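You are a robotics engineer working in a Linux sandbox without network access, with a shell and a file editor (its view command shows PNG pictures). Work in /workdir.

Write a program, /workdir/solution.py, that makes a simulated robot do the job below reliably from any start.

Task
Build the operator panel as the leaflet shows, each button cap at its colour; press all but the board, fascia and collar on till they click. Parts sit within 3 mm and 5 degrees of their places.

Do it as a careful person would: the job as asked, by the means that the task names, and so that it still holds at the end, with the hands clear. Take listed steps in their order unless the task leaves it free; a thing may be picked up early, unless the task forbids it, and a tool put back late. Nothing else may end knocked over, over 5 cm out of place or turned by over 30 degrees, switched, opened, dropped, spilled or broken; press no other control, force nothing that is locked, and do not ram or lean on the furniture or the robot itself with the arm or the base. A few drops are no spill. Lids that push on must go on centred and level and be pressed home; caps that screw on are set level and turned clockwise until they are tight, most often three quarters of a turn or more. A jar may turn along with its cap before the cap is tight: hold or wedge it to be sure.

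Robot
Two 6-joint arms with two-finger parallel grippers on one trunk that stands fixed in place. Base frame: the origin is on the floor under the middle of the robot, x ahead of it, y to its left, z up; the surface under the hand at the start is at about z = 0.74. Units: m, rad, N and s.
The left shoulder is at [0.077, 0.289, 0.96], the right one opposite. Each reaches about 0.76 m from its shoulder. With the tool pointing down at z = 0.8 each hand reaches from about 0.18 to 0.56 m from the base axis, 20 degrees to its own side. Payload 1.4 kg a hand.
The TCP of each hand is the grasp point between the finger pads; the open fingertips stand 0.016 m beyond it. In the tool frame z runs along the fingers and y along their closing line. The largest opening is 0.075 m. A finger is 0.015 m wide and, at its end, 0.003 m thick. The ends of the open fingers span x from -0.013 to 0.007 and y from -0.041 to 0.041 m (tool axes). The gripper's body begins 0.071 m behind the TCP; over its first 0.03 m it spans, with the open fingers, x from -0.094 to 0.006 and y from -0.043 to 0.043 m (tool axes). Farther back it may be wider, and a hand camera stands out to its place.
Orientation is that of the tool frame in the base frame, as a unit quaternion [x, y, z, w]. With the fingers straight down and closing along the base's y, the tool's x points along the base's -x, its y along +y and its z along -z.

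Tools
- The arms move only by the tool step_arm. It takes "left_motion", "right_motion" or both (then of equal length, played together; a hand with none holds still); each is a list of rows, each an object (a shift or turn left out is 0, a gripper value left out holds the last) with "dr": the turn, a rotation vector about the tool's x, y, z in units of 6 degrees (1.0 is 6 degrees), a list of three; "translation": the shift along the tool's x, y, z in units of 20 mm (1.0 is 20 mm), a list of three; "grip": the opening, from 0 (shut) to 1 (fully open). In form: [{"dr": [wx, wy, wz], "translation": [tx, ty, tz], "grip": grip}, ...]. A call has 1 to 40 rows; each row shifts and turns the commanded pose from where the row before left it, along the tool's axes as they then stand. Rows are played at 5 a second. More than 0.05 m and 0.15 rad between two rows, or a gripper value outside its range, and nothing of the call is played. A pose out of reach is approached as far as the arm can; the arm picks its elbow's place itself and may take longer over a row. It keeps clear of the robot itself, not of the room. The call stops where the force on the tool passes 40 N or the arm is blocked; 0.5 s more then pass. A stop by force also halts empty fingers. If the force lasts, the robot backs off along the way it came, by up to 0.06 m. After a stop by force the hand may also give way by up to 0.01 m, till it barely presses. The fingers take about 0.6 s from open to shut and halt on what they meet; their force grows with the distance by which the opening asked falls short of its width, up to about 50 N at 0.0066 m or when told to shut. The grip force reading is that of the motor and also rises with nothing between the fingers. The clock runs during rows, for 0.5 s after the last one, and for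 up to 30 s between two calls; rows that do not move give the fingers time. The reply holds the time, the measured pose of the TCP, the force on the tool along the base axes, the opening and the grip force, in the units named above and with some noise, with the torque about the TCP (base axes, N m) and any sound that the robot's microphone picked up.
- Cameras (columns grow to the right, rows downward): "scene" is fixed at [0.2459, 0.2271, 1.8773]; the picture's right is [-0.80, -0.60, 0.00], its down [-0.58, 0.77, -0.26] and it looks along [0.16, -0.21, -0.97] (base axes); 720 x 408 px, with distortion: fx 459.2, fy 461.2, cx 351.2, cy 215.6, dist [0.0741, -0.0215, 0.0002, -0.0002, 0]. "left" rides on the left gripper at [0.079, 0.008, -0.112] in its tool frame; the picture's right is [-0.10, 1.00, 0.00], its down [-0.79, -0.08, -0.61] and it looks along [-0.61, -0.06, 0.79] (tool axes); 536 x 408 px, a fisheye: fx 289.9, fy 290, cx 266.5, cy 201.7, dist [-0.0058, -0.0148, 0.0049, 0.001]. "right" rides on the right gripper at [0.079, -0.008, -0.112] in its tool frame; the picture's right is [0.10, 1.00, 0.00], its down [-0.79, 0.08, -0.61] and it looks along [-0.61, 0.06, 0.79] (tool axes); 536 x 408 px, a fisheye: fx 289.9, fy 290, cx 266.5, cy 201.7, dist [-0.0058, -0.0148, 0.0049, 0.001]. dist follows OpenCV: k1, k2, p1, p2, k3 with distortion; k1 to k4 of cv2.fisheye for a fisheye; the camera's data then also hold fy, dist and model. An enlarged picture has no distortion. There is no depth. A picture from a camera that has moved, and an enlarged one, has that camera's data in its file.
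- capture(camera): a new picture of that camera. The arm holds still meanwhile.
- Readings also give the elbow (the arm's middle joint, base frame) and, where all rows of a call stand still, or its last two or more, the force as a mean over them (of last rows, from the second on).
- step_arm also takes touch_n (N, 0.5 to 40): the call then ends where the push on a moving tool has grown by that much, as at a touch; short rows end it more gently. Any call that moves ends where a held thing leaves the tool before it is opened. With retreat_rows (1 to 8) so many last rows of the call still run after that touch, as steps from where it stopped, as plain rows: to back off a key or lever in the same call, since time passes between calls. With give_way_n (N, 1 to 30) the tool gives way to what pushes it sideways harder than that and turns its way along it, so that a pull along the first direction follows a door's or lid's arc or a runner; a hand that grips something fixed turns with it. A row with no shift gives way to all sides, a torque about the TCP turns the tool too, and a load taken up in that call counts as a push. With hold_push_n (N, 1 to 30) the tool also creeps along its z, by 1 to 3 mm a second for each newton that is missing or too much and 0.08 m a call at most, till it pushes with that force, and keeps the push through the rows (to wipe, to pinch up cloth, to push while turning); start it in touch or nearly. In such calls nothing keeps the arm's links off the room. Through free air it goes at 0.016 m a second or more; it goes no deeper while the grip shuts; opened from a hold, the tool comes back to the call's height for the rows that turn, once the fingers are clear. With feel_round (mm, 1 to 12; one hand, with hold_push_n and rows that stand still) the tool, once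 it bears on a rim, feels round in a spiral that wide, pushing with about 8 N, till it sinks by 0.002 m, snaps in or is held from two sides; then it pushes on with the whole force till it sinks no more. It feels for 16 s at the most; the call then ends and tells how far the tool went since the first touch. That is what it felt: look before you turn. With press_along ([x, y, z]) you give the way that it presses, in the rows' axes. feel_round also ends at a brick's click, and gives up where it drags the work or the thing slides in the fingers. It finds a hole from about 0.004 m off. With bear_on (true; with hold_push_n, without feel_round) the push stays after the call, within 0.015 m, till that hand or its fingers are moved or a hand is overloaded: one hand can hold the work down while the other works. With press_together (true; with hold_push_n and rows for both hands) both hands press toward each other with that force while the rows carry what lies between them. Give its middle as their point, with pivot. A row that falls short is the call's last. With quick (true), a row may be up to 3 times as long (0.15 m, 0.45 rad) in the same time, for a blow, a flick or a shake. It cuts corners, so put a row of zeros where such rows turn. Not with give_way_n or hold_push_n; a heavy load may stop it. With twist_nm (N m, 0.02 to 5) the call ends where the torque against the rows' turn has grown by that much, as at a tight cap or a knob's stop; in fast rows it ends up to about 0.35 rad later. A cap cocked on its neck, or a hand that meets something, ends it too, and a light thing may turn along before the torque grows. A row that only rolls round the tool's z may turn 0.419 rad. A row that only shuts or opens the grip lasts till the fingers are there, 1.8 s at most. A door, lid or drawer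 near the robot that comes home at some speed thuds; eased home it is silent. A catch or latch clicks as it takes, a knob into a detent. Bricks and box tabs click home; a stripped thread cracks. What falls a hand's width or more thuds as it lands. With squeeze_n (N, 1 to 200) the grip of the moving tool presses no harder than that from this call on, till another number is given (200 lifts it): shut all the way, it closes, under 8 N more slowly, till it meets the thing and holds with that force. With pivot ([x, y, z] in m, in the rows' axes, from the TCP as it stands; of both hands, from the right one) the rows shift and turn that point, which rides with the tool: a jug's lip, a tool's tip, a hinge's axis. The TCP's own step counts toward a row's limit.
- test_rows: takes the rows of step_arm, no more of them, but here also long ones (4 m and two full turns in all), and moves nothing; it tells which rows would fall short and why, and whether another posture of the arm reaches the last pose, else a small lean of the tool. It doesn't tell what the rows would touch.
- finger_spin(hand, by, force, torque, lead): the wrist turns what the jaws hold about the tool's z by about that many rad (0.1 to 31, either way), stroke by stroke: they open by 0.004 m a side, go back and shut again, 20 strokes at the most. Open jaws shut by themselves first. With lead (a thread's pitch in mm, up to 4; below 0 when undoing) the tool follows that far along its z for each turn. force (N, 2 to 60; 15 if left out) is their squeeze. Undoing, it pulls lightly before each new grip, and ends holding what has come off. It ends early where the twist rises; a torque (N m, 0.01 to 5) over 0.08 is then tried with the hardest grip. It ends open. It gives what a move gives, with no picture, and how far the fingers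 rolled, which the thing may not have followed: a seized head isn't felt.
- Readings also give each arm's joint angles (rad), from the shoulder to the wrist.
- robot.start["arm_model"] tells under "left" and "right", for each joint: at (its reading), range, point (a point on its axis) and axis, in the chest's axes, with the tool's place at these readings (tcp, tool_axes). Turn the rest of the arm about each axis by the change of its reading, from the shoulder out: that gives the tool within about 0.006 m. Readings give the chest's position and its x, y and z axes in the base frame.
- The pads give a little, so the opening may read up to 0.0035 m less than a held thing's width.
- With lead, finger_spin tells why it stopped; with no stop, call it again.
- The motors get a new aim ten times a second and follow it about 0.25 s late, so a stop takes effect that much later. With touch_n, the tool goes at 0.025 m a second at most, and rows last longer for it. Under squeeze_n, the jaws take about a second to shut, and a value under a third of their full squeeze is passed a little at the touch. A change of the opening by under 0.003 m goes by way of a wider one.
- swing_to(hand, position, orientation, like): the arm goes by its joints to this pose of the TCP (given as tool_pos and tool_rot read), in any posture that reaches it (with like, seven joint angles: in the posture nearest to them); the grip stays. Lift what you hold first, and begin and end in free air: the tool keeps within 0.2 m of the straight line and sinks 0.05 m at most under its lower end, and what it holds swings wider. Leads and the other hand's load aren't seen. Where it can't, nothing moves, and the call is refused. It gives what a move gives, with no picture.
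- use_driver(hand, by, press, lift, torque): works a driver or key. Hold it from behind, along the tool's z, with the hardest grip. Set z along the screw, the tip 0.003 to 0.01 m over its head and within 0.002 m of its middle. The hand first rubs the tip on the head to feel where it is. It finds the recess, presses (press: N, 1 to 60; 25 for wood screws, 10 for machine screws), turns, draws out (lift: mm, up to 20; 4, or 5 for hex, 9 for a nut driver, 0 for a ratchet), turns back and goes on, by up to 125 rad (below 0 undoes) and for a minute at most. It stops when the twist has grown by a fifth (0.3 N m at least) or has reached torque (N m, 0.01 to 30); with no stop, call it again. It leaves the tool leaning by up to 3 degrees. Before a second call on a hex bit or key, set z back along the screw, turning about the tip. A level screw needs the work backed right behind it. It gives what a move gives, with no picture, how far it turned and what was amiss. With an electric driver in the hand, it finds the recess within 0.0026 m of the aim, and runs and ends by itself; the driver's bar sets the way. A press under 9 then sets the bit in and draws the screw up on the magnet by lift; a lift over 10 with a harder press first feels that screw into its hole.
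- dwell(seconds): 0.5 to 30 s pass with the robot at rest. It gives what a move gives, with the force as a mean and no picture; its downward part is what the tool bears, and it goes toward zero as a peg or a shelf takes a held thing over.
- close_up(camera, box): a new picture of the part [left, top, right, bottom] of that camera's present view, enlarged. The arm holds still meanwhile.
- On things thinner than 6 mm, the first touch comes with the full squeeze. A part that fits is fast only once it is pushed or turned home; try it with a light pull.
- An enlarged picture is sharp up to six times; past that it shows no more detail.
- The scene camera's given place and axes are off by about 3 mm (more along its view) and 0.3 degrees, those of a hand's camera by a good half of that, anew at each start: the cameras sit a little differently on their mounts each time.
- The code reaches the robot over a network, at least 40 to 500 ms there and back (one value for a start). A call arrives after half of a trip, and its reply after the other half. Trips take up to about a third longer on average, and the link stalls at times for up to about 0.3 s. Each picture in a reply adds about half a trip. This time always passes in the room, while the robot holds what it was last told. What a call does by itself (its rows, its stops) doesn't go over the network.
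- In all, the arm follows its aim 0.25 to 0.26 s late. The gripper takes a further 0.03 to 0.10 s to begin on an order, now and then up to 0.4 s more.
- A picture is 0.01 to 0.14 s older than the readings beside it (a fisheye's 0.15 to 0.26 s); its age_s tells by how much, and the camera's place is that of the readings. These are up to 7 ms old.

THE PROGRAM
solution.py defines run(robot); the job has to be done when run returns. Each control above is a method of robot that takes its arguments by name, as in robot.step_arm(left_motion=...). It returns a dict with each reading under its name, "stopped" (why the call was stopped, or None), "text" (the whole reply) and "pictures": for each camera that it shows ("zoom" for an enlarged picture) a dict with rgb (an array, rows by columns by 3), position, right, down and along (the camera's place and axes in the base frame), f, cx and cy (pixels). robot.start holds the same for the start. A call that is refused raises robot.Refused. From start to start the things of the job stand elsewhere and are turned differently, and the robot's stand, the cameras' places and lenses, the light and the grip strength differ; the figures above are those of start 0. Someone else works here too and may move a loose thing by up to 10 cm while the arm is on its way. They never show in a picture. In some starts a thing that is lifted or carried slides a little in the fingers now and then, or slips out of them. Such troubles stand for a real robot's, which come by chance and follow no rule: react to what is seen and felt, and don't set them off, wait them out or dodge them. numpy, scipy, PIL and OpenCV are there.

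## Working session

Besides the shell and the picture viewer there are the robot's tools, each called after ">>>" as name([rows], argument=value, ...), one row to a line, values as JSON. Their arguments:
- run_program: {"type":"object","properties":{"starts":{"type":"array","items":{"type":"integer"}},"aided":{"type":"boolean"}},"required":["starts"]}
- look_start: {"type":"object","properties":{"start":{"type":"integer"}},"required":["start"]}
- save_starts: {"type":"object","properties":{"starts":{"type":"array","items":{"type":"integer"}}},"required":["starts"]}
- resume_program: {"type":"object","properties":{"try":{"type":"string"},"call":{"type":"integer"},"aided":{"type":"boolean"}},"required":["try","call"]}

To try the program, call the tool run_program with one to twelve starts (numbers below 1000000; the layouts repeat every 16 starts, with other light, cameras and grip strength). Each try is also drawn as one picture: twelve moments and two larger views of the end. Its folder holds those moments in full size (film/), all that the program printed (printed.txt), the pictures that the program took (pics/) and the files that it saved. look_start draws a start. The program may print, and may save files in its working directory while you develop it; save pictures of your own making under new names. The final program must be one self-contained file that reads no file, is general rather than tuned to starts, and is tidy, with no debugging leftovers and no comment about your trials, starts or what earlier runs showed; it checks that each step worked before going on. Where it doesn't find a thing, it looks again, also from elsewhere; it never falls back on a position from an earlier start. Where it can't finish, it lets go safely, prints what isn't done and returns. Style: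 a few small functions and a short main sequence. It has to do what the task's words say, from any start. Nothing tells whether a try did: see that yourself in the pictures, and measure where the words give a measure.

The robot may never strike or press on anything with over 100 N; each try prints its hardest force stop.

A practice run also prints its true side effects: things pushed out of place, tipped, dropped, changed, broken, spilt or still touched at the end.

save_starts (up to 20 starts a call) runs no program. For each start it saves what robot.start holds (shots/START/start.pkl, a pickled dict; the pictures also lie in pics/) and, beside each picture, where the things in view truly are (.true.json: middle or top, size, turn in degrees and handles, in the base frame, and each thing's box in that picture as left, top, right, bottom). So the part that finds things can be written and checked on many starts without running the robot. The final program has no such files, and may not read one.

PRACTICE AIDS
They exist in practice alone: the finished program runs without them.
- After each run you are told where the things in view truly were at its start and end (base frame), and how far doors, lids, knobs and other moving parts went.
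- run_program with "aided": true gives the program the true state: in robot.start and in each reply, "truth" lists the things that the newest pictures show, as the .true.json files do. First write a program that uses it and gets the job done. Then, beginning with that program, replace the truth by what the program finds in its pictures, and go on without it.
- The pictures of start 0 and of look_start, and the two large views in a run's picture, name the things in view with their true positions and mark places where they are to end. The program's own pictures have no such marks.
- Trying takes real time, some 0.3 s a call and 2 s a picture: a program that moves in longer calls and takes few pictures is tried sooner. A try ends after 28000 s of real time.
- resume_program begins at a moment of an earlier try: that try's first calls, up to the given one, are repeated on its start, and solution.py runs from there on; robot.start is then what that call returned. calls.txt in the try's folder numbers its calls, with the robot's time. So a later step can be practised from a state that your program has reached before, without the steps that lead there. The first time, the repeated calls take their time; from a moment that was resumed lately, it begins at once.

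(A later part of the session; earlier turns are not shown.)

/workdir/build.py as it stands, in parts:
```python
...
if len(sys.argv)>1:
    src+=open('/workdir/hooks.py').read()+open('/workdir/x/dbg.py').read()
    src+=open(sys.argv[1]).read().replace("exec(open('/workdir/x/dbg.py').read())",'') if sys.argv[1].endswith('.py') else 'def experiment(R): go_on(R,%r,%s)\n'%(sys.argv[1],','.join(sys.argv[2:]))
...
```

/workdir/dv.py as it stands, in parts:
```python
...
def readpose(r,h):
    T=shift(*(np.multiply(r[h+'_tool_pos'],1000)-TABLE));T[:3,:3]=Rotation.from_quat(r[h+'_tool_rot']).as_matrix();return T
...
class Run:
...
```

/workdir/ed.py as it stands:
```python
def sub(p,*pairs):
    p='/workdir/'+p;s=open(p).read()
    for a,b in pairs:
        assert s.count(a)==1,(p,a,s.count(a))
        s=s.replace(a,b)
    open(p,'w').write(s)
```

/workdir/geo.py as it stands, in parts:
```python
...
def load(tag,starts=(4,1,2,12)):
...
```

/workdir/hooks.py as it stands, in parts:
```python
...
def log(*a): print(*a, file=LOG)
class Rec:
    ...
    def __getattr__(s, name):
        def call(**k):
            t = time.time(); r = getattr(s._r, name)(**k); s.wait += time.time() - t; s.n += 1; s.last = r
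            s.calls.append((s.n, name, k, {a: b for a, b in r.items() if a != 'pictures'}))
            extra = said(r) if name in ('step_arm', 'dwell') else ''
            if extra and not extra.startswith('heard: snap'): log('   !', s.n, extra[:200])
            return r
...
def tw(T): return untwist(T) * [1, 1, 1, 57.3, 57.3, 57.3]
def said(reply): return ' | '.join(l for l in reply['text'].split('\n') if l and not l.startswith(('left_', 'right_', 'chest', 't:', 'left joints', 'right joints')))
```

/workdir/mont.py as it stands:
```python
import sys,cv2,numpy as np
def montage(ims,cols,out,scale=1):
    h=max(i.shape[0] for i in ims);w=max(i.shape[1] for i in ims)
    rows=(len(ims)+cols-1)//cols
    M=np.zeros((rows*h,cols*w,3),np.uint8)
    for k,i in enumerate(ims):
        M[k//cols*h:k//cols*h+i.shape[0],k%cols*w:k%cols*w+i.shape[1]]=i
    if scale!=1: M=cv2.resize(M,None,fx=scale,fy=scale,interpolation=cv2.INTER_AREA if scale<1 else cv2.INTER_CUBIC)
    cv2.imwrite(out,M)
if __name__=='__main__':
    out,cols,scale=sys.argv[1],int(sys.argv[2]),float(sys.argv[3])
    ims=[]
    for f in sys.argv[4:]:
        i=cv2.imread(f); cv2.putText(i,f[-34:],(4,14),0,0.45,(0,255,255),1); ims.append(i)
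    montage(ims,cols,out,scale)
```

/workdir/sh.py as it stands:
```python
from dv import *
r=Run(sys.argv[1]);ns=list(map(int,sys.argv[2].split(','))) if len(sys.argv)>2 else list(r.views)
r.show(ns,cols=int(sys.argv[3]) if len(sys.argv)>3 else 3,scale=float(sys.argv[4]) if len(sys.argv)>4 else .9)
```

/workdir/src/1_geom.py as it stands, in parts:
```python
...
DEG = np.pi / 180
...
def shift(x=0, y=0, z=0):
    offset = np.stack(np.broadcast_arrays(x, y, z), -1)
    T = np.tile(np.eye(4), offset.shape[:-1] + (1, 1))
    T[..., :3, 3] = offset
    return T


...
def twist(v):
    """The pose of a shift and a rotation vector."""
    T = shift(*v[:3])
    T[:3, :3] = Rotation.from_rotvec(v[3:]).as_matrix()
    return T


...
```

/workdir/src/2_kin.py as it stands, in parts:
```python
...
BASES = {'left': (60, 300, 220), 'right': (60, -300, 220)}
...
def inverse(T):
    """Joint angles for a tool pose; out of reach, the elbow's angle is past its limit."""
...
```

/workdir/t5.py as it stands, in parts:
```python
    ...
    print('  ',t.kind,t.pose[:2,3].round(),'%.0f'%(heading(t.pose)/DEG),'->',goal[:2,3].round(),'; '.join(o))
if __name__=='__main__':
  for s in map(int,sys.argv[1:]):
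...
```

View /workdir/runs/023_start1/film.png

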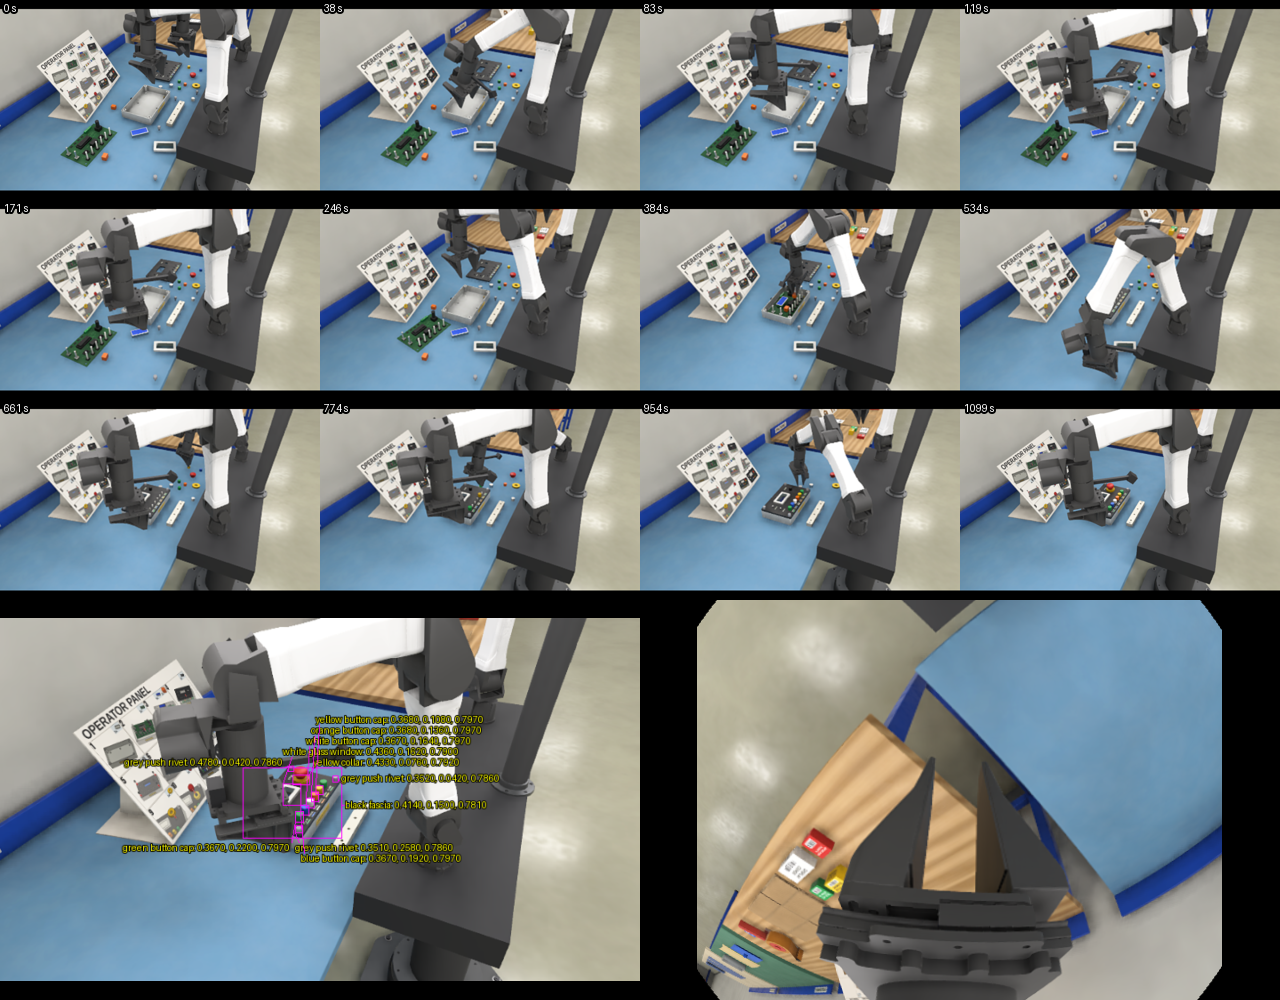

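```bash
cd /workdir && python - <<'E'
import ed
ed.sub('hooks.py',("'chest', 't:',","'chest', 'stops so far', 't:',"),("if extra and not extra.startswith('heard: snap'): log","if extra and not extra.startswith('heard: snap') and 'as much as was ask' not in extra: log"))
E
cat > lg.py <<'E'
# lg.py RUN [from to]: compact log
import sys,re,glob
L=[l.rstrip() for l in open(glob.glob('runs/'+sys.argv[1])[0]+'/log.txt')]
L=[re.sub(r'stops so far: \d+, the hardest at \d+ N( \| )?','',l) for l in L]
L=[l for l in L if not re.match(r'\s+! \d+\s*$',l) and 'as much as was ask' not in l and 'changed by as much' not in l]
a,b=map(int,sys.argv[2:4]) if len(sys.argv)>2 else (0,0)
n=0
for l in L:
    m=re.match(r'(?:=====|@|  RECOVER|  sight|  hold|  shift|   !|   ) ?(\d+) ',l+' ')
    if m: n=int(m.group(1))
    if (a<=n<=b) if b else re.match('=====|  RECOVER|   !|  THUMB',l): print(l[:150])
E
for s in 3 5 9; do echo "--- $s"; python lg.py 023_start$s; done
cat > t21.py <<'E'
from dv import *
r=Run(sys.argv[1]);a,b=map(int,sys.argv[2:4]);side=sys.argv[4]
for n,name,k,rep in r.calls:
    if a<=n<=b and side+'_tool_pos' in rep:
        rows=k.get(side+'_motion',[]);tot=np.sum([x.get('translation',[0,0,0]) for x in rows],0)*20 if rows else ''
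        print(n,name,len(rows),tot,readpose(rep,side)[:3,3],'F',rep[side+'_wrist_force'],'w%.1f'%(rep[side+'_width']*1000),rep['stopped'] and rep['stopped'][:30])
E
python t21.py 023_start1 148 160 left
```

```text
--- 3
===== 135 board l p5 w34 [623. 414.] -> [476.  42.] FINAL
===== 161 screen l p5 w32 [459. 293.] -> [498.  55.] FINAL
===== 185 relay r p10 w18 [286. 151.] -> [459.  -4.] FINAL
===== 213 relay l p30 w22 [614.  82.] -> [455.  89.] FINAL
===== 240 fascia r p10 w70 [ 542. -231.] -> [ 512. -276.] aside
===== 259 fascia r p40 w35 [ 512. -276.] -> [475.  41.] FINAL
===== 289 rivet l p10 w14 [410. 188.] -> [534. 151.] FINAL
===== 314 rivet r p10 w14 [276.  46.] -> [416. -70.] FINAL
===== 351 rivet l p0 w14 [283. 236.] -> [408. 148.] FINAL
===== 375 rivet l p30 w14 [636. 137.] -> [543. -65.] FINAL
===== 399 window l p0 w48 [425. 506.] -> [498.  53.] FINAL
===== 432 orange cap r p10 w18 [ 351. -245.] -> [430.  25.] FINAL
===== 452 green cap l p15 w18 [ 403. -124.] -> [425. 110.] FINAL
===== 480 white cap r p15 w18 [ 408. -166.] -> [429.  55.] FINAL
===== 505 green cap r p10 w18 [ 396. -310.] -> [431. -30.] FINAL
   ! 530 stopped in row 11 (right hand): the force on the tool passed its limit at 40 N (the readings are from after the stop); the commanded pose is 
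  THUMB
  RECOVER 544 the green cap does not sit in its place
===== 548 green cap l p10 w18 [434. -29.] -> [431. -31.] FINAL
  RECOVER 552 the green cap is not where it was
===== 668 yellow cap r p10 w18 [ 441. -414.] -> [430.  -3.] FINAL
===== 711 blue cap r p15 w18 [ 302. -431.] -> [427.  82.] FINAL
  RECOVER 728 the housing is not where it was
===== 852 blue cap r p20 w18 [368.  12.] -> [428.  80.] FINAL
  RECOVER 873 no cap can be brought to its place
  RECOVER 987 no cap can be brought to its place
  RECOVER 1094 no cap can be brought to its place
  RECOVER 1204 no cap can be brought to its place
--- 5
===== 146 board l p15 w47 [643. 400.] -> [507.  56.] FINAL
===== 174 screen l p30 w32 [370. 385.] -> [531.  67.] FINAL
===== 197 relay l p10 w22 [308. 123.] -> [490. 103.] FINAL
===== 221 relay l p35 w18 [652. 137.] -> [487.  14.] FINAL
   ! 249 stops so far: 1 | stopped in row 11 (left hand): the arm was blocked; the commanded pose is now the measured one
   ! 250 stops so far: 1
   ! 251 stops so far: 1
   ! 252 stops so far: 1
   ! 254 stops so far: 1
   ! 255 stops so far: 1
   ! 256 stops so far: 1
   ! 257 stops so far: 1
   ! 258 stops so far: 1
   ! 259 stops so far: 1
   ! 261 stops so far: 1
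   ! 262 stops so far: 1
   ! 263 stops so far: 1
   ! 264 stops so far: 2 | stopped in row 11 (left hand): the arm was blocked; the commanded pose is now the measured one
   ! 265 stops so far: 2
   ! 266 stops so far: 2
   ! 267 stops so far: 2
   ! 269 stops so far: 2
   ! 270 stops so far: 2
   ! 271 stops so far: 2
   ! 272 stops so far: 2
   ! 273 stops so far: 2
   ! 274 stops so far: 2
   ! 275 stops so far: 2
   ! 276 stops so far: 3 | stopped in row 10 (left hand): the arm was blocked; the commanded pose is now the measured one
   ! 277 stops so far: 3
  RECOVER 277 the relay did not go into its place
   ! 278 stops so far: 3
   ! 279 stops so far: 3
   ! 280 stops so far: 3
   ! 282 stops so far: 3
   ! 283 stops so far: 3
   ! 285 stops so far: 3
   ! 286 stops so far: 3
   ! 287 stops so far: 3
   ! 288 stops so far: 3
   ! 289 stops so far: 3
===== 290 relay l p40 w18 [656. 156.] -> [486.  13.] FINAL
   ! 291 stops so far: 3
   ! 292 stops so far: 3
   ! 293 stops so far: 3
   ! 295 stops so far: 3
   ! 296 stops so far: 3
   ! 297 stops so far: 3
   ! 298 stops so far: 3
   ! 299 stops so far: 3
   ! 300 stops so far: 3
   ! 302 stops so far: 3
   ! 303 stops so far: 3
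   ! 304 stops so far: 3
   ! 305 stops so far: 3
   ! 306 stops so far: 3
   ! 307 stops so far: 3
   ! 309 stops so far: 3
   ! 310 stops so far: 3
   ! 311 stops so far: 3
   ! 312 stops so far: 3
   ! 313 stops so far: 3
   ! 314 stops so far: 3
   ! 317 stops so far: 3
   ! 318 stops so far: 3
===== 318 window l p10 w48 [415. 249.] -> [560. 300.] aside
   ! 319 stops so far: 3
   ! 320 stops so far: 3
  RECOVER 321 the window is not where it was
   ! 322 stops so far: 3
   ! 323 stops so far: 3
===== 325 window l p25 w48 [486. 273.] -> [608. 252.] aside
   ! 326 stops so far: 3
   ! 327 stops so far: 3
   ! 329 stops so far: 3
   ! 330 stops so far: 3
   ! 331 stops so far: 3
   ! 332 stops so far: 3
   ! 333 stops so far: 3
   ! 335 stops so far: 3
   ! 336 stops so far: 3
   ! 337 stops so far: 3
   ! 338 stops so far: 3
   ! 339 stops so far: 3
   ! 340 stops so far: 3
   ! 342 stops so far: 3
   ! 343 stops so far: 3
   ! 345 stops so far: 3
   ! 346 stops so far: 3
===== 346 fascia r p45 w35 [ 625. -311.] -> [392. 324.] aside
   ! 347 stops so far: 3
   ! 348 stops so far: 3
   ! 349 stops so far: 3
   ! 351 stops so far: 3
   ! 352 stops so far: 3
   ! 354 stops so far: 3
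   ! 355 stops so far: 3
   ! 356 stops so far: 3
   ! 357 stops so far: 3
   ! 358 stops so far: 3
   ! 359 stops so far: 3
  RECOVER 360 the fascia is not seen in the hand
   ! 361 stops so far: 3
   ! 362 stops so far: 3
   ! 363 stops so far: 3
  RECOVER 364 the fascia is not seen in the hand
   ! 365 stops so far: 3
   ! 366 stops so far: 3
   ! 367 stops so far: 3
   ! 369 stops so far: 3
   ! 370 stops so far: 3
   ! 372 stops so far: 3
   ! 373 stops so far: 3
   ! 374 stops so far: 3
   ! 375 stops so far: 3
===== 376 fascia r p50 w35 [ 608. -276.] -> [416. 324.] aside
   ! 377 stops so far: 3
   ! 378 stops so far: 3
   ! 380 stops so far: 3
   ! 381 stops so far: 3
   ! 382 stops so far: 3
   ! 383 stops so far: 3
   ! 384 stops so far: 3
   ! 385 stops so far: 3
   ! 387 stops so far: 3
   ! 388 stops so far: 3
   ! 389 stops so far: 3
   ! 390 stops so far: 3
   ! 391 stops so far: 3
   ! 392 stops so far: 3
   ! 393 stops so far: 3
   ! 395 stops so far: 3
   ! 396 stops so far: 3
   ! 397 stops so far: 3
   ! 398 stops so far: 3
   ! 399 stops so far: 3
   ! 400 stops so far: 3
   ! 402 stops so far: 3
   ! 403 stops so far: 3
===== 403 fascia l p50 w35 [416. 324.] -> [506.  57.] FINAL
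   ! 404 stops so far: 3
   ! 405 stops so far: 3
   ! 406 stops so far: 3
   ! 407 stops so far: 3
   ! 409 stops so far: 3
   ! 410 stops so far: 3
   ! 411 stops so far: 3
   ! 413 stops so far: 3
   ! 414 stops so far: 3
   ! 415 stops so far: 3
   ! 416 stops so far: 3
   ! 417 stops so far: 3
   ! 419 stops so far: 3
   ! 420 stops so far: 3
   ! 421 stops so far: 3
   ! 422 stops so far: 3
   ! 423 stops so far: 3
   ! 424 stops so far: 3
   ! 426 stops so far: 3
   ! 428 stops so far: 3
   ! 429 stops so far: 3
   ! 430 stops so far: 3
===== 431 rivet l p10 w14 [529. 255.] -> [450. 166.] FINAL
   ! 432 stops so far: 3
   ! 433 stops so far: 3
   ! 435 stops so far: 3
   ! 436 stops so far: 3
   ! 437 stops so far: 3
   ! 439 stops so far: 3
   ! 440 stops so far: 3
   ! 441 stops so far: 3
   ! 442 stops so far: 3
   ! 443 stops so far: 3
   ! 444 stops so far: 3
   ! 446 stops so far: 3
   ! 447 stops so far: 3
   ! 448 stops so far: 3
   ! 449 stops so far: 3
   ! 450 stops so far: 3
   ! 451 stops so far: 3
   ! 452 stops so far: 3
   ! 454 stops so far: 3
   ! 455 stops so far: 3
===== 455 rivet r p10 w14 [388. -44.] -> [440. -49.] FINAL
   ! 456 stops so far: 3
   ! 457 stops so far: 3
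   ! 458 stops so far: 3
   ! 460 stops so far: 3
   ! 461 stops so far: 3
   ! 462 stops so far: 3
   ! 463 stops so far: 3
   ! 464 stops so far: 3
   ! 465 stops so far: 3
   ! 467 stops so far: 3
   ! 468 stops so far: 3
   ! 469 stops so far: 3
   ! 470 stops so far: 3
   ! 471 stops so far: 3
   ! 472 stops so far: 3
   ! 474 stops so far: 3
   ! 475 stops so far: 3
   ! 476 stops so far: 3
   ! 477 stops so far: 3
   ! 478 stops so far: 3
   ! 479 stops so far: 3
   ! 482 stops so far: 3
   ! 483 stops so far: 3
===== 483 rivet l p20 w14 [566. 201.] -> [576. 161.] FINAL
   ! 484 stops so far: 3
   ! 485 stops so far: 3
   ! 486 stops so far: 3
   ! 488 stops so far: 3
   ! 489 stops so far: 3
   ! 490 stops so far: 3
   ! 491 stops so far: 3
   ! 493 stops so far: 3
   ! 494 stops so far: 3
   ! 495 stops so far: 3
   ! 496 stops so far: 3
   ! 497 stops so far: 3
   ! 498 stops so far: 3
   ! 500 stops so far: 3
   ! 501 stops so far: 3
   ! 502 stops so far: 3
   ! 505 stops so far: 3
   ! 506 stops so far: 3
===== 506 rivet r p30 w14 [ 549. -135.] -> [566. -56.] FINAL
   ! 507 stops so far: 3
   ! 508 stops so far: 3
   ! 509 stops so far: 3
   ! 511 stops so far: 3
   ! 512 stops so far: 3
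   ! 514 stops so far: 3
   ! 515 stops so far: 3
   ! 516 stops so far: 3
   ! 517 stops so far: 3
   ! 518 stops so far: 3
   ! 519 stops so far: 3
   ! 520 stops so far: 3
   ! 521 stops so far: 3
   ! 523 stops so far: 3
   ! 524 stops so far: 3
   ! 525 stops so far: 3
   ! 528 stops so far: 3
   ! 529 stops so far: 3
===== 529 window l p30 w48 [608. 252.] -> [529.  70.] FINAL
   ! 530 stops so far: 3
   ! 531 stops so far: 3
   ! 532 stops so far: 3
   ! 534 stops so far: 3
   ! 535 stops so far: 3
   ! 537 stops so far: 3
   ! 538 stops so far: 3
   ! 539 stops so far: 3
   ! 540 stops so far: 3
   ! 541 stops so far: 3
   ! 543 stops so far: 3
   ! 544 stops so far: 3
   ! 545 stops so far: 3
   ! 546 stops so far: 3
   ! 547 stops so far: 3
   ! 548 stops so far: 3
   ! 551 stops so far: 3
   ! 552 stops so far: 3
   ! 553 stops so far: 3
   ! 554 stops so far: 3
   ! 556 stops so far: 3
   ! 557 stops so far: 3
   ! 558 stops so far: 3
===== 559 white cap l p10 w18 [329. -70.] -> [460.  71.] FINAL
   ! 560 stops so far: 3
   ! 561 stops so far: 3
   ! 562 stops so far: 3
   ! 564 stops so far: 3
   ! 565 stops so far: 3
   ! 566 stops so far: 3
   ! 568 stops so far: 3
   ! 569 stops so far: 3
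   ! 570 stops so far: 3
   ! 571 stops so far: 3
   ! 572 stops so far: 3
   ! 573 stops so far: 3
   ! 574 stops so far: 3
   ! 575 stops so far: 3
   ! 576 stops so far: 3
   ! 578 stops so far: 3
   ! 579 stops so far: 3
   ! 580 stops so far: 3
   ! 582 stops so far: 3
   ! 583 stops so far: 3
===== 583 green cap r p15 w18 [ 304. -278.] -> [456. -12.] FINAL
   ! 584 stops so far: 3
   ! 585 stops so far: 3
   ! 586 stops so far: 3
   ! 588 stops so far: 3
   ! 589 stops so far: 3
   ! 590 stops so far: 3
   ! 591 stops so far: 3
   ! 592 stops so far: 3
   ! 594 stops so far: 3
   ! 595 stops so far: 3
   ! 596 stops so far: 3
   ! 597 stops so far: 3
   ! 598 stops so far: 3
   ! 599 stops so far: 3
   ! 601 stops so far: 3
   ! 602 stops so far: 3
   ! 603 stops so far: 3
   ! 604 stops so far: 3
   ! 605 stops so far: 3
   ! 606 stops so far: 3
   ! 609 stops so far: 3
   ! 610 stops so far: 3
===== 610 yellow cap r p15 w18 [ 411. -294.] -> [458.  18.] FINAL
   ! 611 stops so far: 3
   ! 612 stops so far: 3
   ! 614 stops so far: 3
   ! 615 stops so far: 3
   ! 616 stops so far: 3
   ! 618 stops so far: 3
   ! 619 stops so far: 3
   ! 620 stops so far: 3
   ! 621 stops so far: 3
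   ! 622 stops so far: 3
   ! 623 stops so far: 3
   ! 625 stops so far: 3
   ! 626 stops so far: 3
   ! 627 stops so far: 3
   ! 628 stops so far: 3
   ! 629 stops so far: 3
   ! 630 stops so far: 3
   ! 633 stops so far: 3
   ! 634 stops so far: 3
===== 634 orange cap r p20 w18 [ 429. -164.] -> [461.  46.] FINAL
   ! 635 stops so far: 3
   ! 636 stops so far: 3
   ! 638 stops so far: 3
   ! 639 stops so far: 3
   ! 640 stops so far: 3
   ! 641 stops so far: 3
   ! 643 stops so far: 3
   ! 644 stops so far: 3
   ! 645 stops so far: 3
   ! 646 stops so far: 3
   ! 647 stops so far: 3
   ! 648 stops so far: 3
   ! 650 stops so far: 3
   ! 651 stops so far: 3
   ! 652 stops so far: 3
   ! 653 stops so far: 3
   ! 656 stops so far: 3
   ! 657 stops so far: 3
===== 657 green cap l p30 w18 [ 323. -189.] -> [463. 130.] FINAL
   ! 658 stops so far: 3
   ! 659 stops so far: 3
   ! 660 stops so far: 3
   ! 662 stops so far: 3
   ! 663 stops so far: 3
   ! 664 stops so far: 3
   ! 666 stops so far: 3
   ! 667 stops so far: 3
   ! 668 stops so far: 3
   ! 669 stops so far: 3
   ! 670 stops so far: 3
   ! 671 stops so far: 3
   ! 672 stops so far: 3
   ! 674 stops so far: 3
   ! 675 stops so far: 3
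   ! 676 stops so far: 3
   ! 677 stops so far: 3
   ! 679 stops so far: 3
   ! 680 stops so far: 3
   ! 681 stops so far: 3
   ! 682 stops so far: 3
   ! 683 stops so far: 3
   ! 684 stops so far: 3
  THUMB
   ! 685 stops so far: 3
   ! 686 stops so far: 3
   ! 688 stops so far: 3
   ! 689 stops so far: 3
   ! 691 stops so far: 3
   ! 692 stops so far: 3
   ! 693 stops so far: 3
   ! 694 stops so far: 3
   ! 695 stops so far: 3
  RECOVER 696 the green cap does not sit in its place
   ! 697 stops so far: 3
   ! 698 stops so far: 3
   ! 699 stops so far: 3
===== 700 green cap l p10 w18 [464. 129.] -> [463. 128.] FINAL
   ! 701 stops so far: 3
   ! 702 stops so far: 3
   ! 703 stops so far: 3
   ! 705 stops so far: 3
   ! 706 stops so far: 3
   ! 707 stops so far: 3
   ! 709 stops so far: 3
   ! 710 stops so far: 3
   ! 711 stops so far: 3
   ! 712 stops so far: 3
   ! 713 stops so far: 3
   ! 714 stops so far: 3
   ! 716 stops so far: 3
   ! 717 stops so far: 3
   ! 718 stops so far: 3
   ! 719 stops so far: 3
   ! 721 stops so far: 3
   ! 722 stops so far: 3
===== 722 blue cap r p30 w18 [ 465. -298.] -> [461. 100.] FINAL
   ! 723 stops so far: 3
   ! 724 stops so far: 3
   ! 725 stops so far: 3
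   ! 727 stops so far: 3
   ! 728 stops so far: 3
   ! 730 stops so far: 3
   ! 731 stops so far: 3
   ! 732 stops so far: 3
   ! 733 stops so far: 3
   ! 734 stops so far: 3
   ! 736 stops so far: 3
   ! 737 stops so far: 3
   ! 738 stops so far: 3
   ! 739 stops so far: 3
   ! 740 stops so far: 3
   ! 741 stops so far: 3
   ! 744 stops so far: 3
   ! 745 stops so far: 3
===== 745 knob r p40 w22 [ 502. -450.] -> [502. 141.] FINAL
   ! 746 stops so far: 3
   ! 747 stops so far: 3
   ! 749 stops so far: 3
   ! 750 stops so far: 3
   ! 751 stops so far: 3
   ! 753 stops so far: 3
   ! 754 stops so far: 3
   ! 755 stops so far: 3
   ! 756 stops so far: 3
   ! 757 stops so far: 3
   ! 758 stops so far: 3
   ! 760 stops so far: 3
   ! 761 stops so far: 3
   ! 762 stops so far: 3
   ! 763 stops so far: 3
   ! 764 stops so far: 3
   ! 765 stops so far: 3
   ! 768 stops so far: 3
   ! 769 stops so far: 3
===== 769 knob l p45 w22 [ 362. -240.] -> [542. 140.] FINAL
   ! 770 stops so far: 3
   ! 771 stops so far: 3
   ! 772 stops so far: 3
   ! 773 stops so far: 3
   ! 775 stops so far: 3
   ! 776 stops so far: 3
   ! 777 stops so far: 3
   ! 778 stops so far: 3
   ! 780 stops so far: 3
   ! 781 stops so far: 3
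   ! 782 stops so far: 3
   ! 783 stops so far: 3
   ! 784 stops so far: 3
   ! 785 stops so far: 3
   ! 786 stops so far: 3
   ! 788 stops so far: 3
   ! 789 stops so far: 3
   ! 792 stops so far: 3
   ! 793 stops so far: 3
===== 793 collar r p25 w44 [ 314. -367.] -> [522. -19.] FINAL
   ! 794 stops so far: 3
   ! 795 stops so far: 3
   ! 796 stops so far: 3
   ! 798 stops so far: 3
   ! 799 stops so far: 3
   ! 801 stops so far: 3
   ! 802 stops so far: 3
   ! 803 stops so far: 3
   ! 804 stops so far: 3
   ! 805 stops so far: 3
   ! 807 stops so far: 3
   ! 808 stops so far: 3
   ! 809 stops so far: 3
   ! 810 stops so far: 3
   ! 811 stops so far: 3
   ! 813 stops so far: 3
   ! 815 stops so far: 3
   ! 817 stops so far: 3
   ! 818 stops so far: 3
   ! 819 stops so far: 3
===== 820 mushroom r p45 w36 [ 653. -123.] -> [522. -18.] FINAL
   ! 821 stops so far: 3
   ! 822 stops so far: 3
   ! 824 stops so far: 3
   ! 825 stops so far: 3
   ! 826 stops so far: 3
   ! 828 stops so far: 3
   ! 829 stops so far: 3
   ! 830 stops so far: 3
   ! 831 stops so far: 3
   ! 832 stops so far: 3
   ! 833 stops so far: 3
   ! 835 stops so far: 3
   ! 836 stops so far: 3
   ! 839 stops so far: 3
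   ! 840 stops so far: 3
   ! 841 stops so far: 3
--- 9
===== 131 board l p25 w34 [662. 436.] -> [531.  48.] FINAL
  RECOVER 134 the board is not where it was
===== 138 board l p5 w34 [640. 381.] -> [531.  48.] FINAL
===== 163 screen l p15 w72 [391. 153.] -> [553.  61.] FINAL
  RECOVER 179 the screen was not gripped
===== 183 screen l p15 w72 [388. 152.] -> [553.  61.] FINAL
===== 210 relay l p15 w22 [481. 301.] -> [514.   3.] FINAL
===== 235 relay l p5 w22 [518. 214.] -> [511.  95.] FINAL
===== 264 window l p20 w48 [476. 400.] -> [632. 252.] aside
===== 283 rivet l p10 w14 [421. 227.] -> [379. 110.] aside
===== 300 rivet l p10 w14 [417. 270.] -> [381.  67.] aside
===== 324 rivet l p10 w14 [553. 297.] -> [383. -22.] aside
===== 349 fascia r p45 w70 [ 600. -277.] -> [416. 276.] aside
===== 369 fascia l p40 w35 [416. 276.] -> [530.  48.] FINAL
===== 398 rivet r p10 w14 [ 534. -116.] -> [472. -61.] FINAL
===== 417 rivet l p15 w14 [379. 111.] -> [590. 158.] FINAL
===== 444 rivet l p10 w14 [381.  66.] -> [465. 154.] FINAL
===== 465 rivet r p30 w14 [383. -22.] -> [597. -58.] FINAL
===== 487 window l p20 w48 [632. 252.] -> [553.  60.] FINAL
===== 532 white cap l p15 w18 [ 443. -103.] -> [483.  60.] FINAL
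===== 551 green cap r p10 w18 [ 482. -200.] -> [486. -22.] FINAL
===== 570 yellow cap r p15 w18 [ 432. -333.] -> [484.   5.] FINAL
===== 593 orange cap r p20 w18 [ 446. -268.] -> [484.  33.] FINAL
===== 614 blue cap r p25 w18 [ 441. -369.] -> [482.  89.] FINAL
  RECOVER 627 the housing is not where it was
===== 639 blue cap r p25 w18 [ 536. -108.] -> [483.  89.] FINAL
===== 659 green cap r p30 w18 [ 476. -157.] -> [482. 117.] FINAL
===== 680 knob l p10 w22 [318.  73.] -> [559. 134.] FINAL
===== 709 knob r p40 w22 [ 365. -399.] -> [522. 133.] FINAL
  THUMB
  RECOVER 747 the knob does not sit in its place
===== 751 knob l p10 w22 [522. 133.] -> [521. 133.] FINAL
  RECOVER 755 the knob is not where it was
  RECOVER 866 no knob can be brought to its place
  RECOVER 975 no knob can be brought to its place
148 step_arm 25 [ 106.03 -310.45  -41.54] [367.  206.7 100.3] F [-1.3, 0.7, -1.6] w33.0 None
149 dwell 0  [367.  206.6 100.4] F [0.1, -0.1, -1.2] w33.0 None
151 step_arm 5 [ 4.44 -1.58 25.79] [367.5 205.8  81.2] F [-0.6, -1.0, 4.3] w33.0 None
152 step_arm 3 [ 3.27 -1.01 13.75] [367.7 205.9  79.9] F [-2.9, -1.5, 14.1] w33.0 None
153 step_arm 3 [ 3.05 -1.16 11.45] [368.  205.6  78.4] F [-3.7, -0.5, 20.0] w33.0 None
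154 step_arm 3 [ 3.08 -0.9   9.92] [368.1 204.5  75.1] F [-4.9, -3.1, 26.1] w33.9 None
155 step_arm 2 [2.57 0.1  6.63] [367.6 204.7  73.5] F [-4.3, -2.8, 29.6] w33.9 None
156 step_arm 2 [ 1.81 -0.17  5.14] [372.5 201.9  59.5] F [0.7, 1.2, 0.5] w33.0 stopped in row 2 (left hand): 
157 dwell 0  [372.7 201.3  58.3] F [0.1, -0.5, 0.8] w33.0 None
158 step_arm 23 [-87.55 247.62 -18.62] [466.  447.5  79.6] F [0.3, 1.2, -1.3] w33.0 None
159 dwell 0  [466.  447.4  79.6] F [0.3, 0.8, -1.1] w33.0 None
```

```bash
cd /workdir && sed -i "s/r'stops so far: \\\\d+, the hardest at \\\\d+ N( \\\\| )?'/r'stops so far: \\\\d+(, the hardest at \\\\d+ N)?( \\\\| )?'/" lg.py && grep -n "stops so" lg.py && python lg.py 023_start3 505 556; python lg.py 023_start3 711 730; echo; python lg.py 023_start5 221 318
```

```text
4:L=[re.sub(r'stops so far: \d+(, the hardest at \d+ N)?( \| )?','',l) for l in L]
@505
===== 505 green cap r p10 w18 [ 396. -310.] -> [431. -30.] FINAL
  sight 508 q0.93 -1.7 0.5 0.9 -0.0
  sight 512 q0.98 -0.6 0.9 0.8 -0.0
  picked w16.9 0.1 0.0 -0.0
  hold 519 q1.00 -0.1 -0.1 0.4 -0.1 -0.3 -0.0
  shift 519 q0.68 -0.2 0.5 -0.4 | -0.0 -0.0 -0.0
  lined -0.4 0.9 12.9 0.1 -0.2 0.0
    526 touch 3.0 : 2.9 2.2 11.4 0.7 -0.7 -0.2 F 0.3 0.5 -0.2
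    527 press 8.0 13.0 0.0 : 2.6 1.5 9.5 0.8 -0.6 -0.0 F 1.9 0.0 3.9
    528 press 8.0 3.0 4.0 : 3.8 3.6 9.1 1.0 -1.1 -0.0 F 0.3 0.3 6.2
    529 press 8.0 18.0 0.0 : 5.0 3.5 7.9 1.4 -1.4 -0.1 F -0.4 -1.4 10.9
   ! 530 stopped in row 11 (right hand): the force on the tool passed its limit at 40 N (the readings are from after the stop); the commanded pose is 
    530 press 8.0 23.0 0.0 : 8.8 7.6 1.2 1.7 -2.1 -0.0 F 1.2 0.9 -0.3
  THUMB
  shift 536 q0.77 2.0 -1.3 -0.5 | 0.0 0.1 -0.3
    538 touch 2.0 :  F -0.3 1.1 0.4
    539 press 3.0 13.0 :  F -1.4 0.4 -0.6
    540 press 3.0 19.0 :  F 0.5 -0.3 0.5
    541 press 3.0 25.0 :  F 0.0 0.0 -0.2
  shift 544 q0.56 0.8 0.6 -0.5 | 0.0 0.1 0.1
  RECOVER 544 the green cap does not sit in its place
===== 548 green cap l p10 w18 [434. -29.] -> [431. -31.] FINAL
  RECOVER 552 the green cap is not where it was
@711
===== 711 blue cap r p15 w18 [ 302. -431.] -> [427.  82.] FINAL
  sight 714 q0.93 -1.6 -0.8 1.0 -0.0
  sight 717 q0.98 -1.2 0.3 0.5 -0.0
  picked w16.6 0.1 1.1 -0.1
  hold 728 q1.00 -0.6 -0.1 0.0 -0.1 -0.2 0.0
  RECOVER 728 the housing is not where it was

@221
===== 221 relay l p35 w18 [652. 137.] -> [487.  14.] FINAL
  sight 224 q0.99 1.6 -0.4 0.4 -0.1
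  sight 231 q0.99 -0.1 -0.3 0.0 -0.2
  picked w16.8 0.6 0.6 0.1
  hold 239 q0.96 0.3 0.0 -0.1 0.0 0.6 -0.0
  shift 239 q0.78 -1.5 -2.0 0.2 | 0.0 0.0 0.0
  lined 0.3 -0.0 9.0 0.0 -0.1 -0.0
    245 touch 3.0 : -0.7 -0.8 8.1 -0.1 -0.3 -0.2 F 0.5 -0.4 0.9
    246 press 8.0 12.0 0.0 : 0.8 -2.5 8.5 -0.4 -0.3 0.1 F 0.4 -1.5 0.3
    247 press 8.0 3.0 4.0 : 1.1 -4.6 7.6 -1.3 0.0 0.1 F -0.1 0.7 3.5
    248 press 8.0 17.0 0.0 : 2.1 -5.7 7.2 -1.8 -0.3 0.4 F -3.4 2.9 6.4
   ! 249 stopped in row 11 (left hand): the arm was blocked; the commanded pose is now the measured one
    249 press 8.0 22.0 0.0 : 4.3 -8.5 9.2 -2.7 0.5 0.9 F 0.1 -0.1 -0.6
  hold 253 q0.98 -0.2 -0.0 0.0 0.0 0.6 0.0
  shift 253 q0.73 -0.6 -0.5 0.2 | 0.0 -0.0 -0.1
  lined -0.1 0.0 10.2 -0.1 0.2 -0.1
    260 touch 3.0 : 2.3 0.2 9.5 0.1 -0.5 -0.1 F 0.3 -0.1 -0.6
    261 press 8.0 12.0 0.0 : 1.8 -0.8 8.1 -0.3 -0.4 0.3 F -0.9 0.4 3.9
    262 press 8.0 3.0 4.0 : 2.9 -3.9 7.7 -1.2 -0.0 0.3 F -0.3 1.4 2.7
    263 press 8.0 17.0 0.0 : 4.5 -5.0 7.6 -1.9 0.1 0.5 F -0.2 0.7 6.9
   ! 264 stopped in row 11 (left hand): the arm was blocked; the commanded pose is now the measured one
    264 press 8.0 22.0 0.0 : 5.4 -8.1 9.2 -2.9 0.6 0.9 F 1.7 -0.8 0.1
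  hold 268 q0.97 0.0 -0.0 -0.1 -0.0 0.4 0.1
  shift 268 q0.73 0.6 0.7 0.3 | 0.0 0.0 0.1
  lined -0.4 -0.1 10.9 -0.1 0.2 -0.1
    272 touch 3.0 : 0.5 -0.4 8.0 -0.2 0.1 -0.2 F 0.2 -0.7 1.1
    273 press 8.0 12.0 0.0 : 1.3 -1.4 7.8 -1.1 0.2 0.1 F -1.4 0.9 2.3
    274 press 8.0 3.0 4.0 : 3.1 -4.0 7.5 -1.9 0.0 -0.2 F -1.2 0.1 4.2
    275 press 8.0 17.0 0.0 : 4.1 -5.4 7.3 -2.5 -0.2 0.1 F -1.3 1.5 7.3
   ! 276 stopped in row 10 (left hand): the arm was blocked; the commanded pose is now the measured one
    276 press 8.0 22.0 0.0 : 6.2 -6.2 8.8 -3.3 0.8 1.3 F 0.7 -0.3 0.4
  RECOVER 277 the relay did not go into its place
  hold 281 q0.98 -0.0 0.1 0.0 -0.0 0.3 0.0
  lined 0.4 0.4 4.6 -0.0 -0.1 0.0
    284 touch 3.0 : -0.8 0.9 1.6 0.0 0.1 0.0 F -1.2 0.4 -0.7
===== 290 relay l p40 w18 [656. 156.] -> [486.  13.] FINAL
  sight 294 q0.98 -1.3 -1.5 0.2 -0.2
  sight 301 q1.00 -0.1 -0.2 0.4 0.2
  picked w16.8 0.3 0.3 0.2
  hold 308 q0.91 0.4 0.1 0.1 0.1 0.5 -0.0
  shift 308 q0.79 -0.8 -1.1 0.2 | 0.0 0.0 -0.2
  lined -2.2 1.4 8.5 0.1 0.0 0.4
    315 touch 3.0 : -1.0 2.1 9.4 0.0 -0.1 0.2 F 0.8 0.0 -0.3
    316 press 8.0 12.0 0.0 : 0.2 2.8 0.3 0.3 -0.3 0.5 F 0.5 0.4 0.1 SNAP
@318
===== 318 window l p10 w48 [415. 249.] -> [560. 300.] aside
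```

```bash
cd /workdir && python sh.py 023_start5 239,268,308,231 2 1.1
```

```text
(no output)
```

View /workdir/v/a.png

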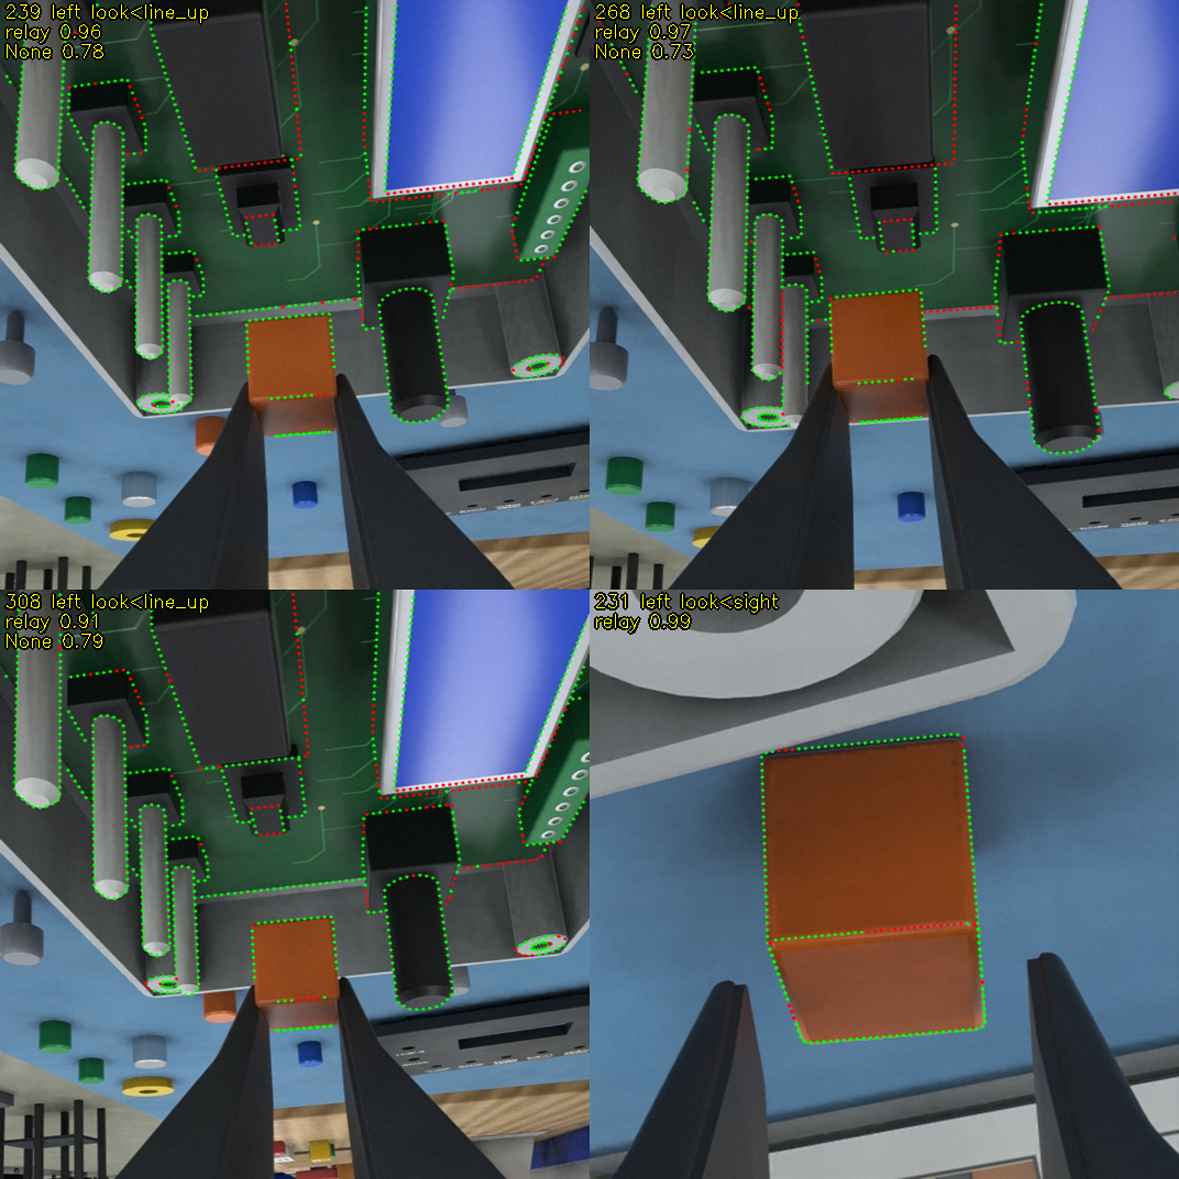

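```bash
cd /workdir && grep -l feel_round x/*.py old/* 2>/dev/null; python lg.py 023_start5 346 366;  python lg.py 023_start5 657 722; echo; python lg.py 023_start9 163 183;python lg.py 023_start9 614 628; python lg.py 023_start9 709 756
```

```text
x/e3.py
===== 346 fascia r p45 w35 [ 625. -311.] -> [392. 324.] aside
  sight 350 q0.86 -0.1 0.5 -0.8 -0.2
  sight 353 q0.83 0.9 1.4 -0.1 0.2
  picked w34.2 -0.6 1.8 0.1
  RECOVER 360 the fascia is not seen in the hand
  RECOVER 364 the fascia is not seen in the hand
@657
===== 657 green cap l p30 w18 [ 323. -189.] -> [463. 130.] FINAL
  sight 661 q0.95 -0.8 -0.8 0.5 0.0
  sight 665 q0.97 -0.3 -0.7 0.3 -0.0
  picked w16.8 0.6 1.6 0.0
  hold 673 q1.00 0.1 0.0 0.1 -0.0 -0.1 0.0
  shift 673 q0.69 0.1 -0.2 0.0 | -0.0 -0.0 0.0
  lined 0.3 -0.4 12.3 -0.0 0.0 0.1
    678 touch 3.0 : 3.2 -0.9 9.0 -0.2 -0.8 -0.1 F 1.1 0.2 0.6
    679 press 8.0 13.0 0.0 : 5.7 -2.5 8.5 -0.5 -1.3 -0.2 F -1.2 0.4 1.3
    680 press 8.0 3.0 4.0 : 10.1 -4.5 -1.3 -1.0 -2.2 -0.0 F -0.1 0.2 0.7
    681 press 0.0 18.0 0.0 : 10.0 -4.9 -1.2 -1.1 -2.4 -0.1 F -0.2 -0.1 1.8
    682 press 0.0 23.0 0.0 : 10.1 -4.5 -1.2 -1.2 -2.4 0.0 F 0.8 -0.1 1.6
  THUMB
  shift 687 q0.68 0.1 -0.6 0.4 | -0.0 -0.1 0.0
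    690 touch 2.0 :  F -1.2 1.1 -1.3
    691 press 3.0 13.0 :  F -0.3 0.0 0.9
    692 press 3.0 19.0 :  F 0.7 -0.3 0.6
    693 press 3.0 25.0 :  F 1.2 -0.3 1.2
  shift 696 q0.55 -0.0 -0.6 0.3 | -0.0 -0.0 -0.1
  RECOVER 696 the green cap does not sit in its place
===== 700 green cap l p10 w18 [464. 129.] -> [463. 128.] FINAL
  sight 704 q0.96 11.6 -0.9 -0.5 0.0
  sight 708 q0.95 0.5 0.2 -0.4 0.0
  picked w16.8 0.1 -0.0 -0.1
  hold 715 q1.00 -0.2 0.0 0.4 0.0 -0.0 -0.0
  shift 715 q0.71 -0.4 0.1 0.5 | -0.0 -0.0 -0.1
  lined -0.1 0.6 12.6 0.0 0.1 0.1
    719 touch 3.0 : 0.9 -0.6 7.3 -0.0 0.0 0.1 F -1.2 0.0 1.2
    720 press 8.0 13.0 0.0 : -0.2 0.1 -0.6 0.2 0.2 -0.1 F -0.3 -0.1 1.7 SNAP
@722
===== 722 blue cap r p30 w18 [ 465. -298.] -> [461. 100.] FINAL

  shift 163 q0.95 0.2 0.1 0.8 | -0.0 -0.0 -0.1
  inspect 163 q0.93 -0.1 0.1 0.6 -0.1 0.1 -0.0
@163
===== 163 screen l p15 w72 [391. 153.] -> [553.  61.] FINAL
  sight 166 q0.75 -0.0 1.3 -0.3 0.1
  sight 171 q0.81 -0.0 0.7 -0.3 -0.1
  RECOVER 179 the screen was not gripped
===== 183 screen l p15 w72 [388. 152.] -> [553.  61.] FINAL
@614
===== 614 blue cap r p25 w18 [ 441. -369.] -> [482.  89.] FINAL
  sight 617 q0.88 -0.4 -1.5 1.4 -0.0
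  sight 621 q0.99 -1.6 -0.7 1.3 0.0
  picked w16.7 -0.0 -0.5 -0.1
  hold 627 q0.98 0.8 0.0 0.1 0.1 0.0 -0.1
  RECOVER 627 the housing is not where it was
@709
===== 709 knob r p40 w22 [ 365. -399.] -> [522. 133.] FINAL
  sight 713 q0.92 -3.2 -2.3 3.3 -0.0
  sight 716 q0.96 -1.4 -0.1 0.4 0.0
  picked w20.5 -0.5 -0.0 -0.4
  hold 722 q1.00 0.6 -0.1 0.0 0.1 -0.3 -0.1
  shift 722 q0.61 -2.0 -0.4 0.6 | -0.0 -0.0 -0.3
  lined -0.8 -0.2 9.4 0.0 0.0 0.0
    729 touch 3.0 : 0.2 -0.7 8.8 0.2 -0.0 -0.1 F -2.0 -1.4 0.6
    730 press 8.0 10.0 0.0 : 1.0 1.0 8.8 0.7 -0.5 -0.1 F -0.4 0.5 0.7
    731 press 8.0 3.0 4.0 : 4.0 4.3 8.5 1.2 -1.0 -0.0 F -0.5 0.0 3.2
    732 press 8.0 15.0 0.0 : 5.1 5.9 8.1 1.8 -1.7 0.0 F -0.7 -1.3 2.7
    733 press 8.0 20.0 0.0 : 9.2 9.4 0.1 2.6 -2.5 -0.1 F -0.6 -0.4 1.6
  THUMB
  shift 739 q0.66 1.2 0.4 0.5 | -0.1 -0.0 0.2
    741 touch 2.0 :  F 2.5 -0.9 -0.4
    742 press 3.0 10.0 :  F -1.4 0.1 0.6
    743 press 3.0 16.0 :  F 2.4 -1.7 -0.6
    744 press 3.0 22.0 :  F -0.6 0.8 0.0
  shift 747 q0.52 0.2 0.0 1.0 | -0.1 -0.0 0.0
  RECOVER 747 the knob does not sit in its place
===== 751 knob l p10 w22 [522. 133.] -> [521. 133.] FINAL
  RECOVER 755 the knob is not where it was
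```

```bash
cd /workdir && cat > t22.py <<'E'
from dv import *
import matplotlib; matplotlib.use('Agg'); import matplotlib.pyplot as plt
def series(run,side):
    r=Run(run);base=shift(*BASES[side]);cmd=readpose(r.d['start'],side);out=[];prev=inverse(inv(base)@cmd);valid=True
    for n,name,k,rep in r.calls:
        if side+'_tool_pos' not in rep: continue
        rd=readpose(rep,side);q=inverse(inv(base)@rd);rows=k.get(side+'_motion')
        if rows:
            path=[cmd]
            for x in rows: path.append(path[-1]@twist(np.r_[np.multiply(x.get('translation',[0,0,0]),20),np.multiply(x.get('dr',[0,0,0]),6*DEG)]))
            cmd=path[-1];qs=inverse(inv(base)@np.array(path))
            if rep['stopped'] or 'reach' in rep['text'] or 'body' in rep['text']: cmd=rd;valid=False
            else:
                out.append(dict(n=n,q=q,qs=qs,prev=prev,valid=valid,F=rep[side+'_wrist_force'],touch='touch_n' in k,w=rep[side+'_width']))
        prev=q
    return out
if __name__=='__main__':
  fig,ax=plt.subplots(4,6,figsize=(18,11))
  for a,(run,side) in zip(ax,(('023_start1','left'),('023_start5','left'),('023_start5','right'),('023_start9','right'))):
    S=series(run,side)
    for j in range(6):
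        lag=np.array([s['qs'][-1,j]-s['q'][j] for s in S])/DEG
        d=np.array([s['qs'][-1,j]-s['qs'][max(len(s['qs'])-5,0),j] for s in S])/DEG
        a[j].scatter([s['n'] for s in S],lag,c=np.clip(d,-1,1),cmap='coolwarm',s=8);a[j].set_ylim(-3,3);a[j].set_title('%s %s j%d'%(run[4:],side,j))
  plt.tight_layout();plt.savefig('v/a.png',dpi=75)
E
python t22.py; python - <<'E'
import pickle
d=pickle.load(open('/workdir/runs/023_start1/rec.pkl','rb'))
for n,name,k,rep in d['calls']:
    if n in(188,212): print(n,rep['text'][-330:])
E
```

```text
188 l's z of: [2.443, -1.745]
chest position: [-0.0002, -0.0001, 0.9601]
chest axes: [[1.0, 0.0, 0.0], [0.0, 1.0, 0.0], [0.0, 0.0, 1.0]]
stops so far: 1, the hardest at 40 N
stopped in row 8 (left hand): the force on the tool changed by as much as was asked; the commanded pose now lies on the row's line, as far along as the tool got
212 grasp_force: 0.1
right_joint angles: [-0.794, -0.003, 0.0, 1.752, 1.375, 1.59, 0.075]
right_elbow: [0.0727, -0.314, 1.224]
left joints allow a turn about the tool's z of: [0.873, -3.316]
chest position: [-0.0002, -0.0001, 0.9601]
chest axes: [[1.0, 0.0, 0.0], [0.0, 1.0, 0.0], [0.0, 0.0, 1.0]]
stops so far: 1, the hardest at 40 NTraceback (most recent call last):
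  File "/workdir/t22.py", line 2, in <module>
    import matplotlib; matplotlib.use('Agg'); import matplotlib.pyplot as plt
    ^^^^^^^^^^^^^^^^^
ModuleNotFoundError: No module named 'matplotlib'
```

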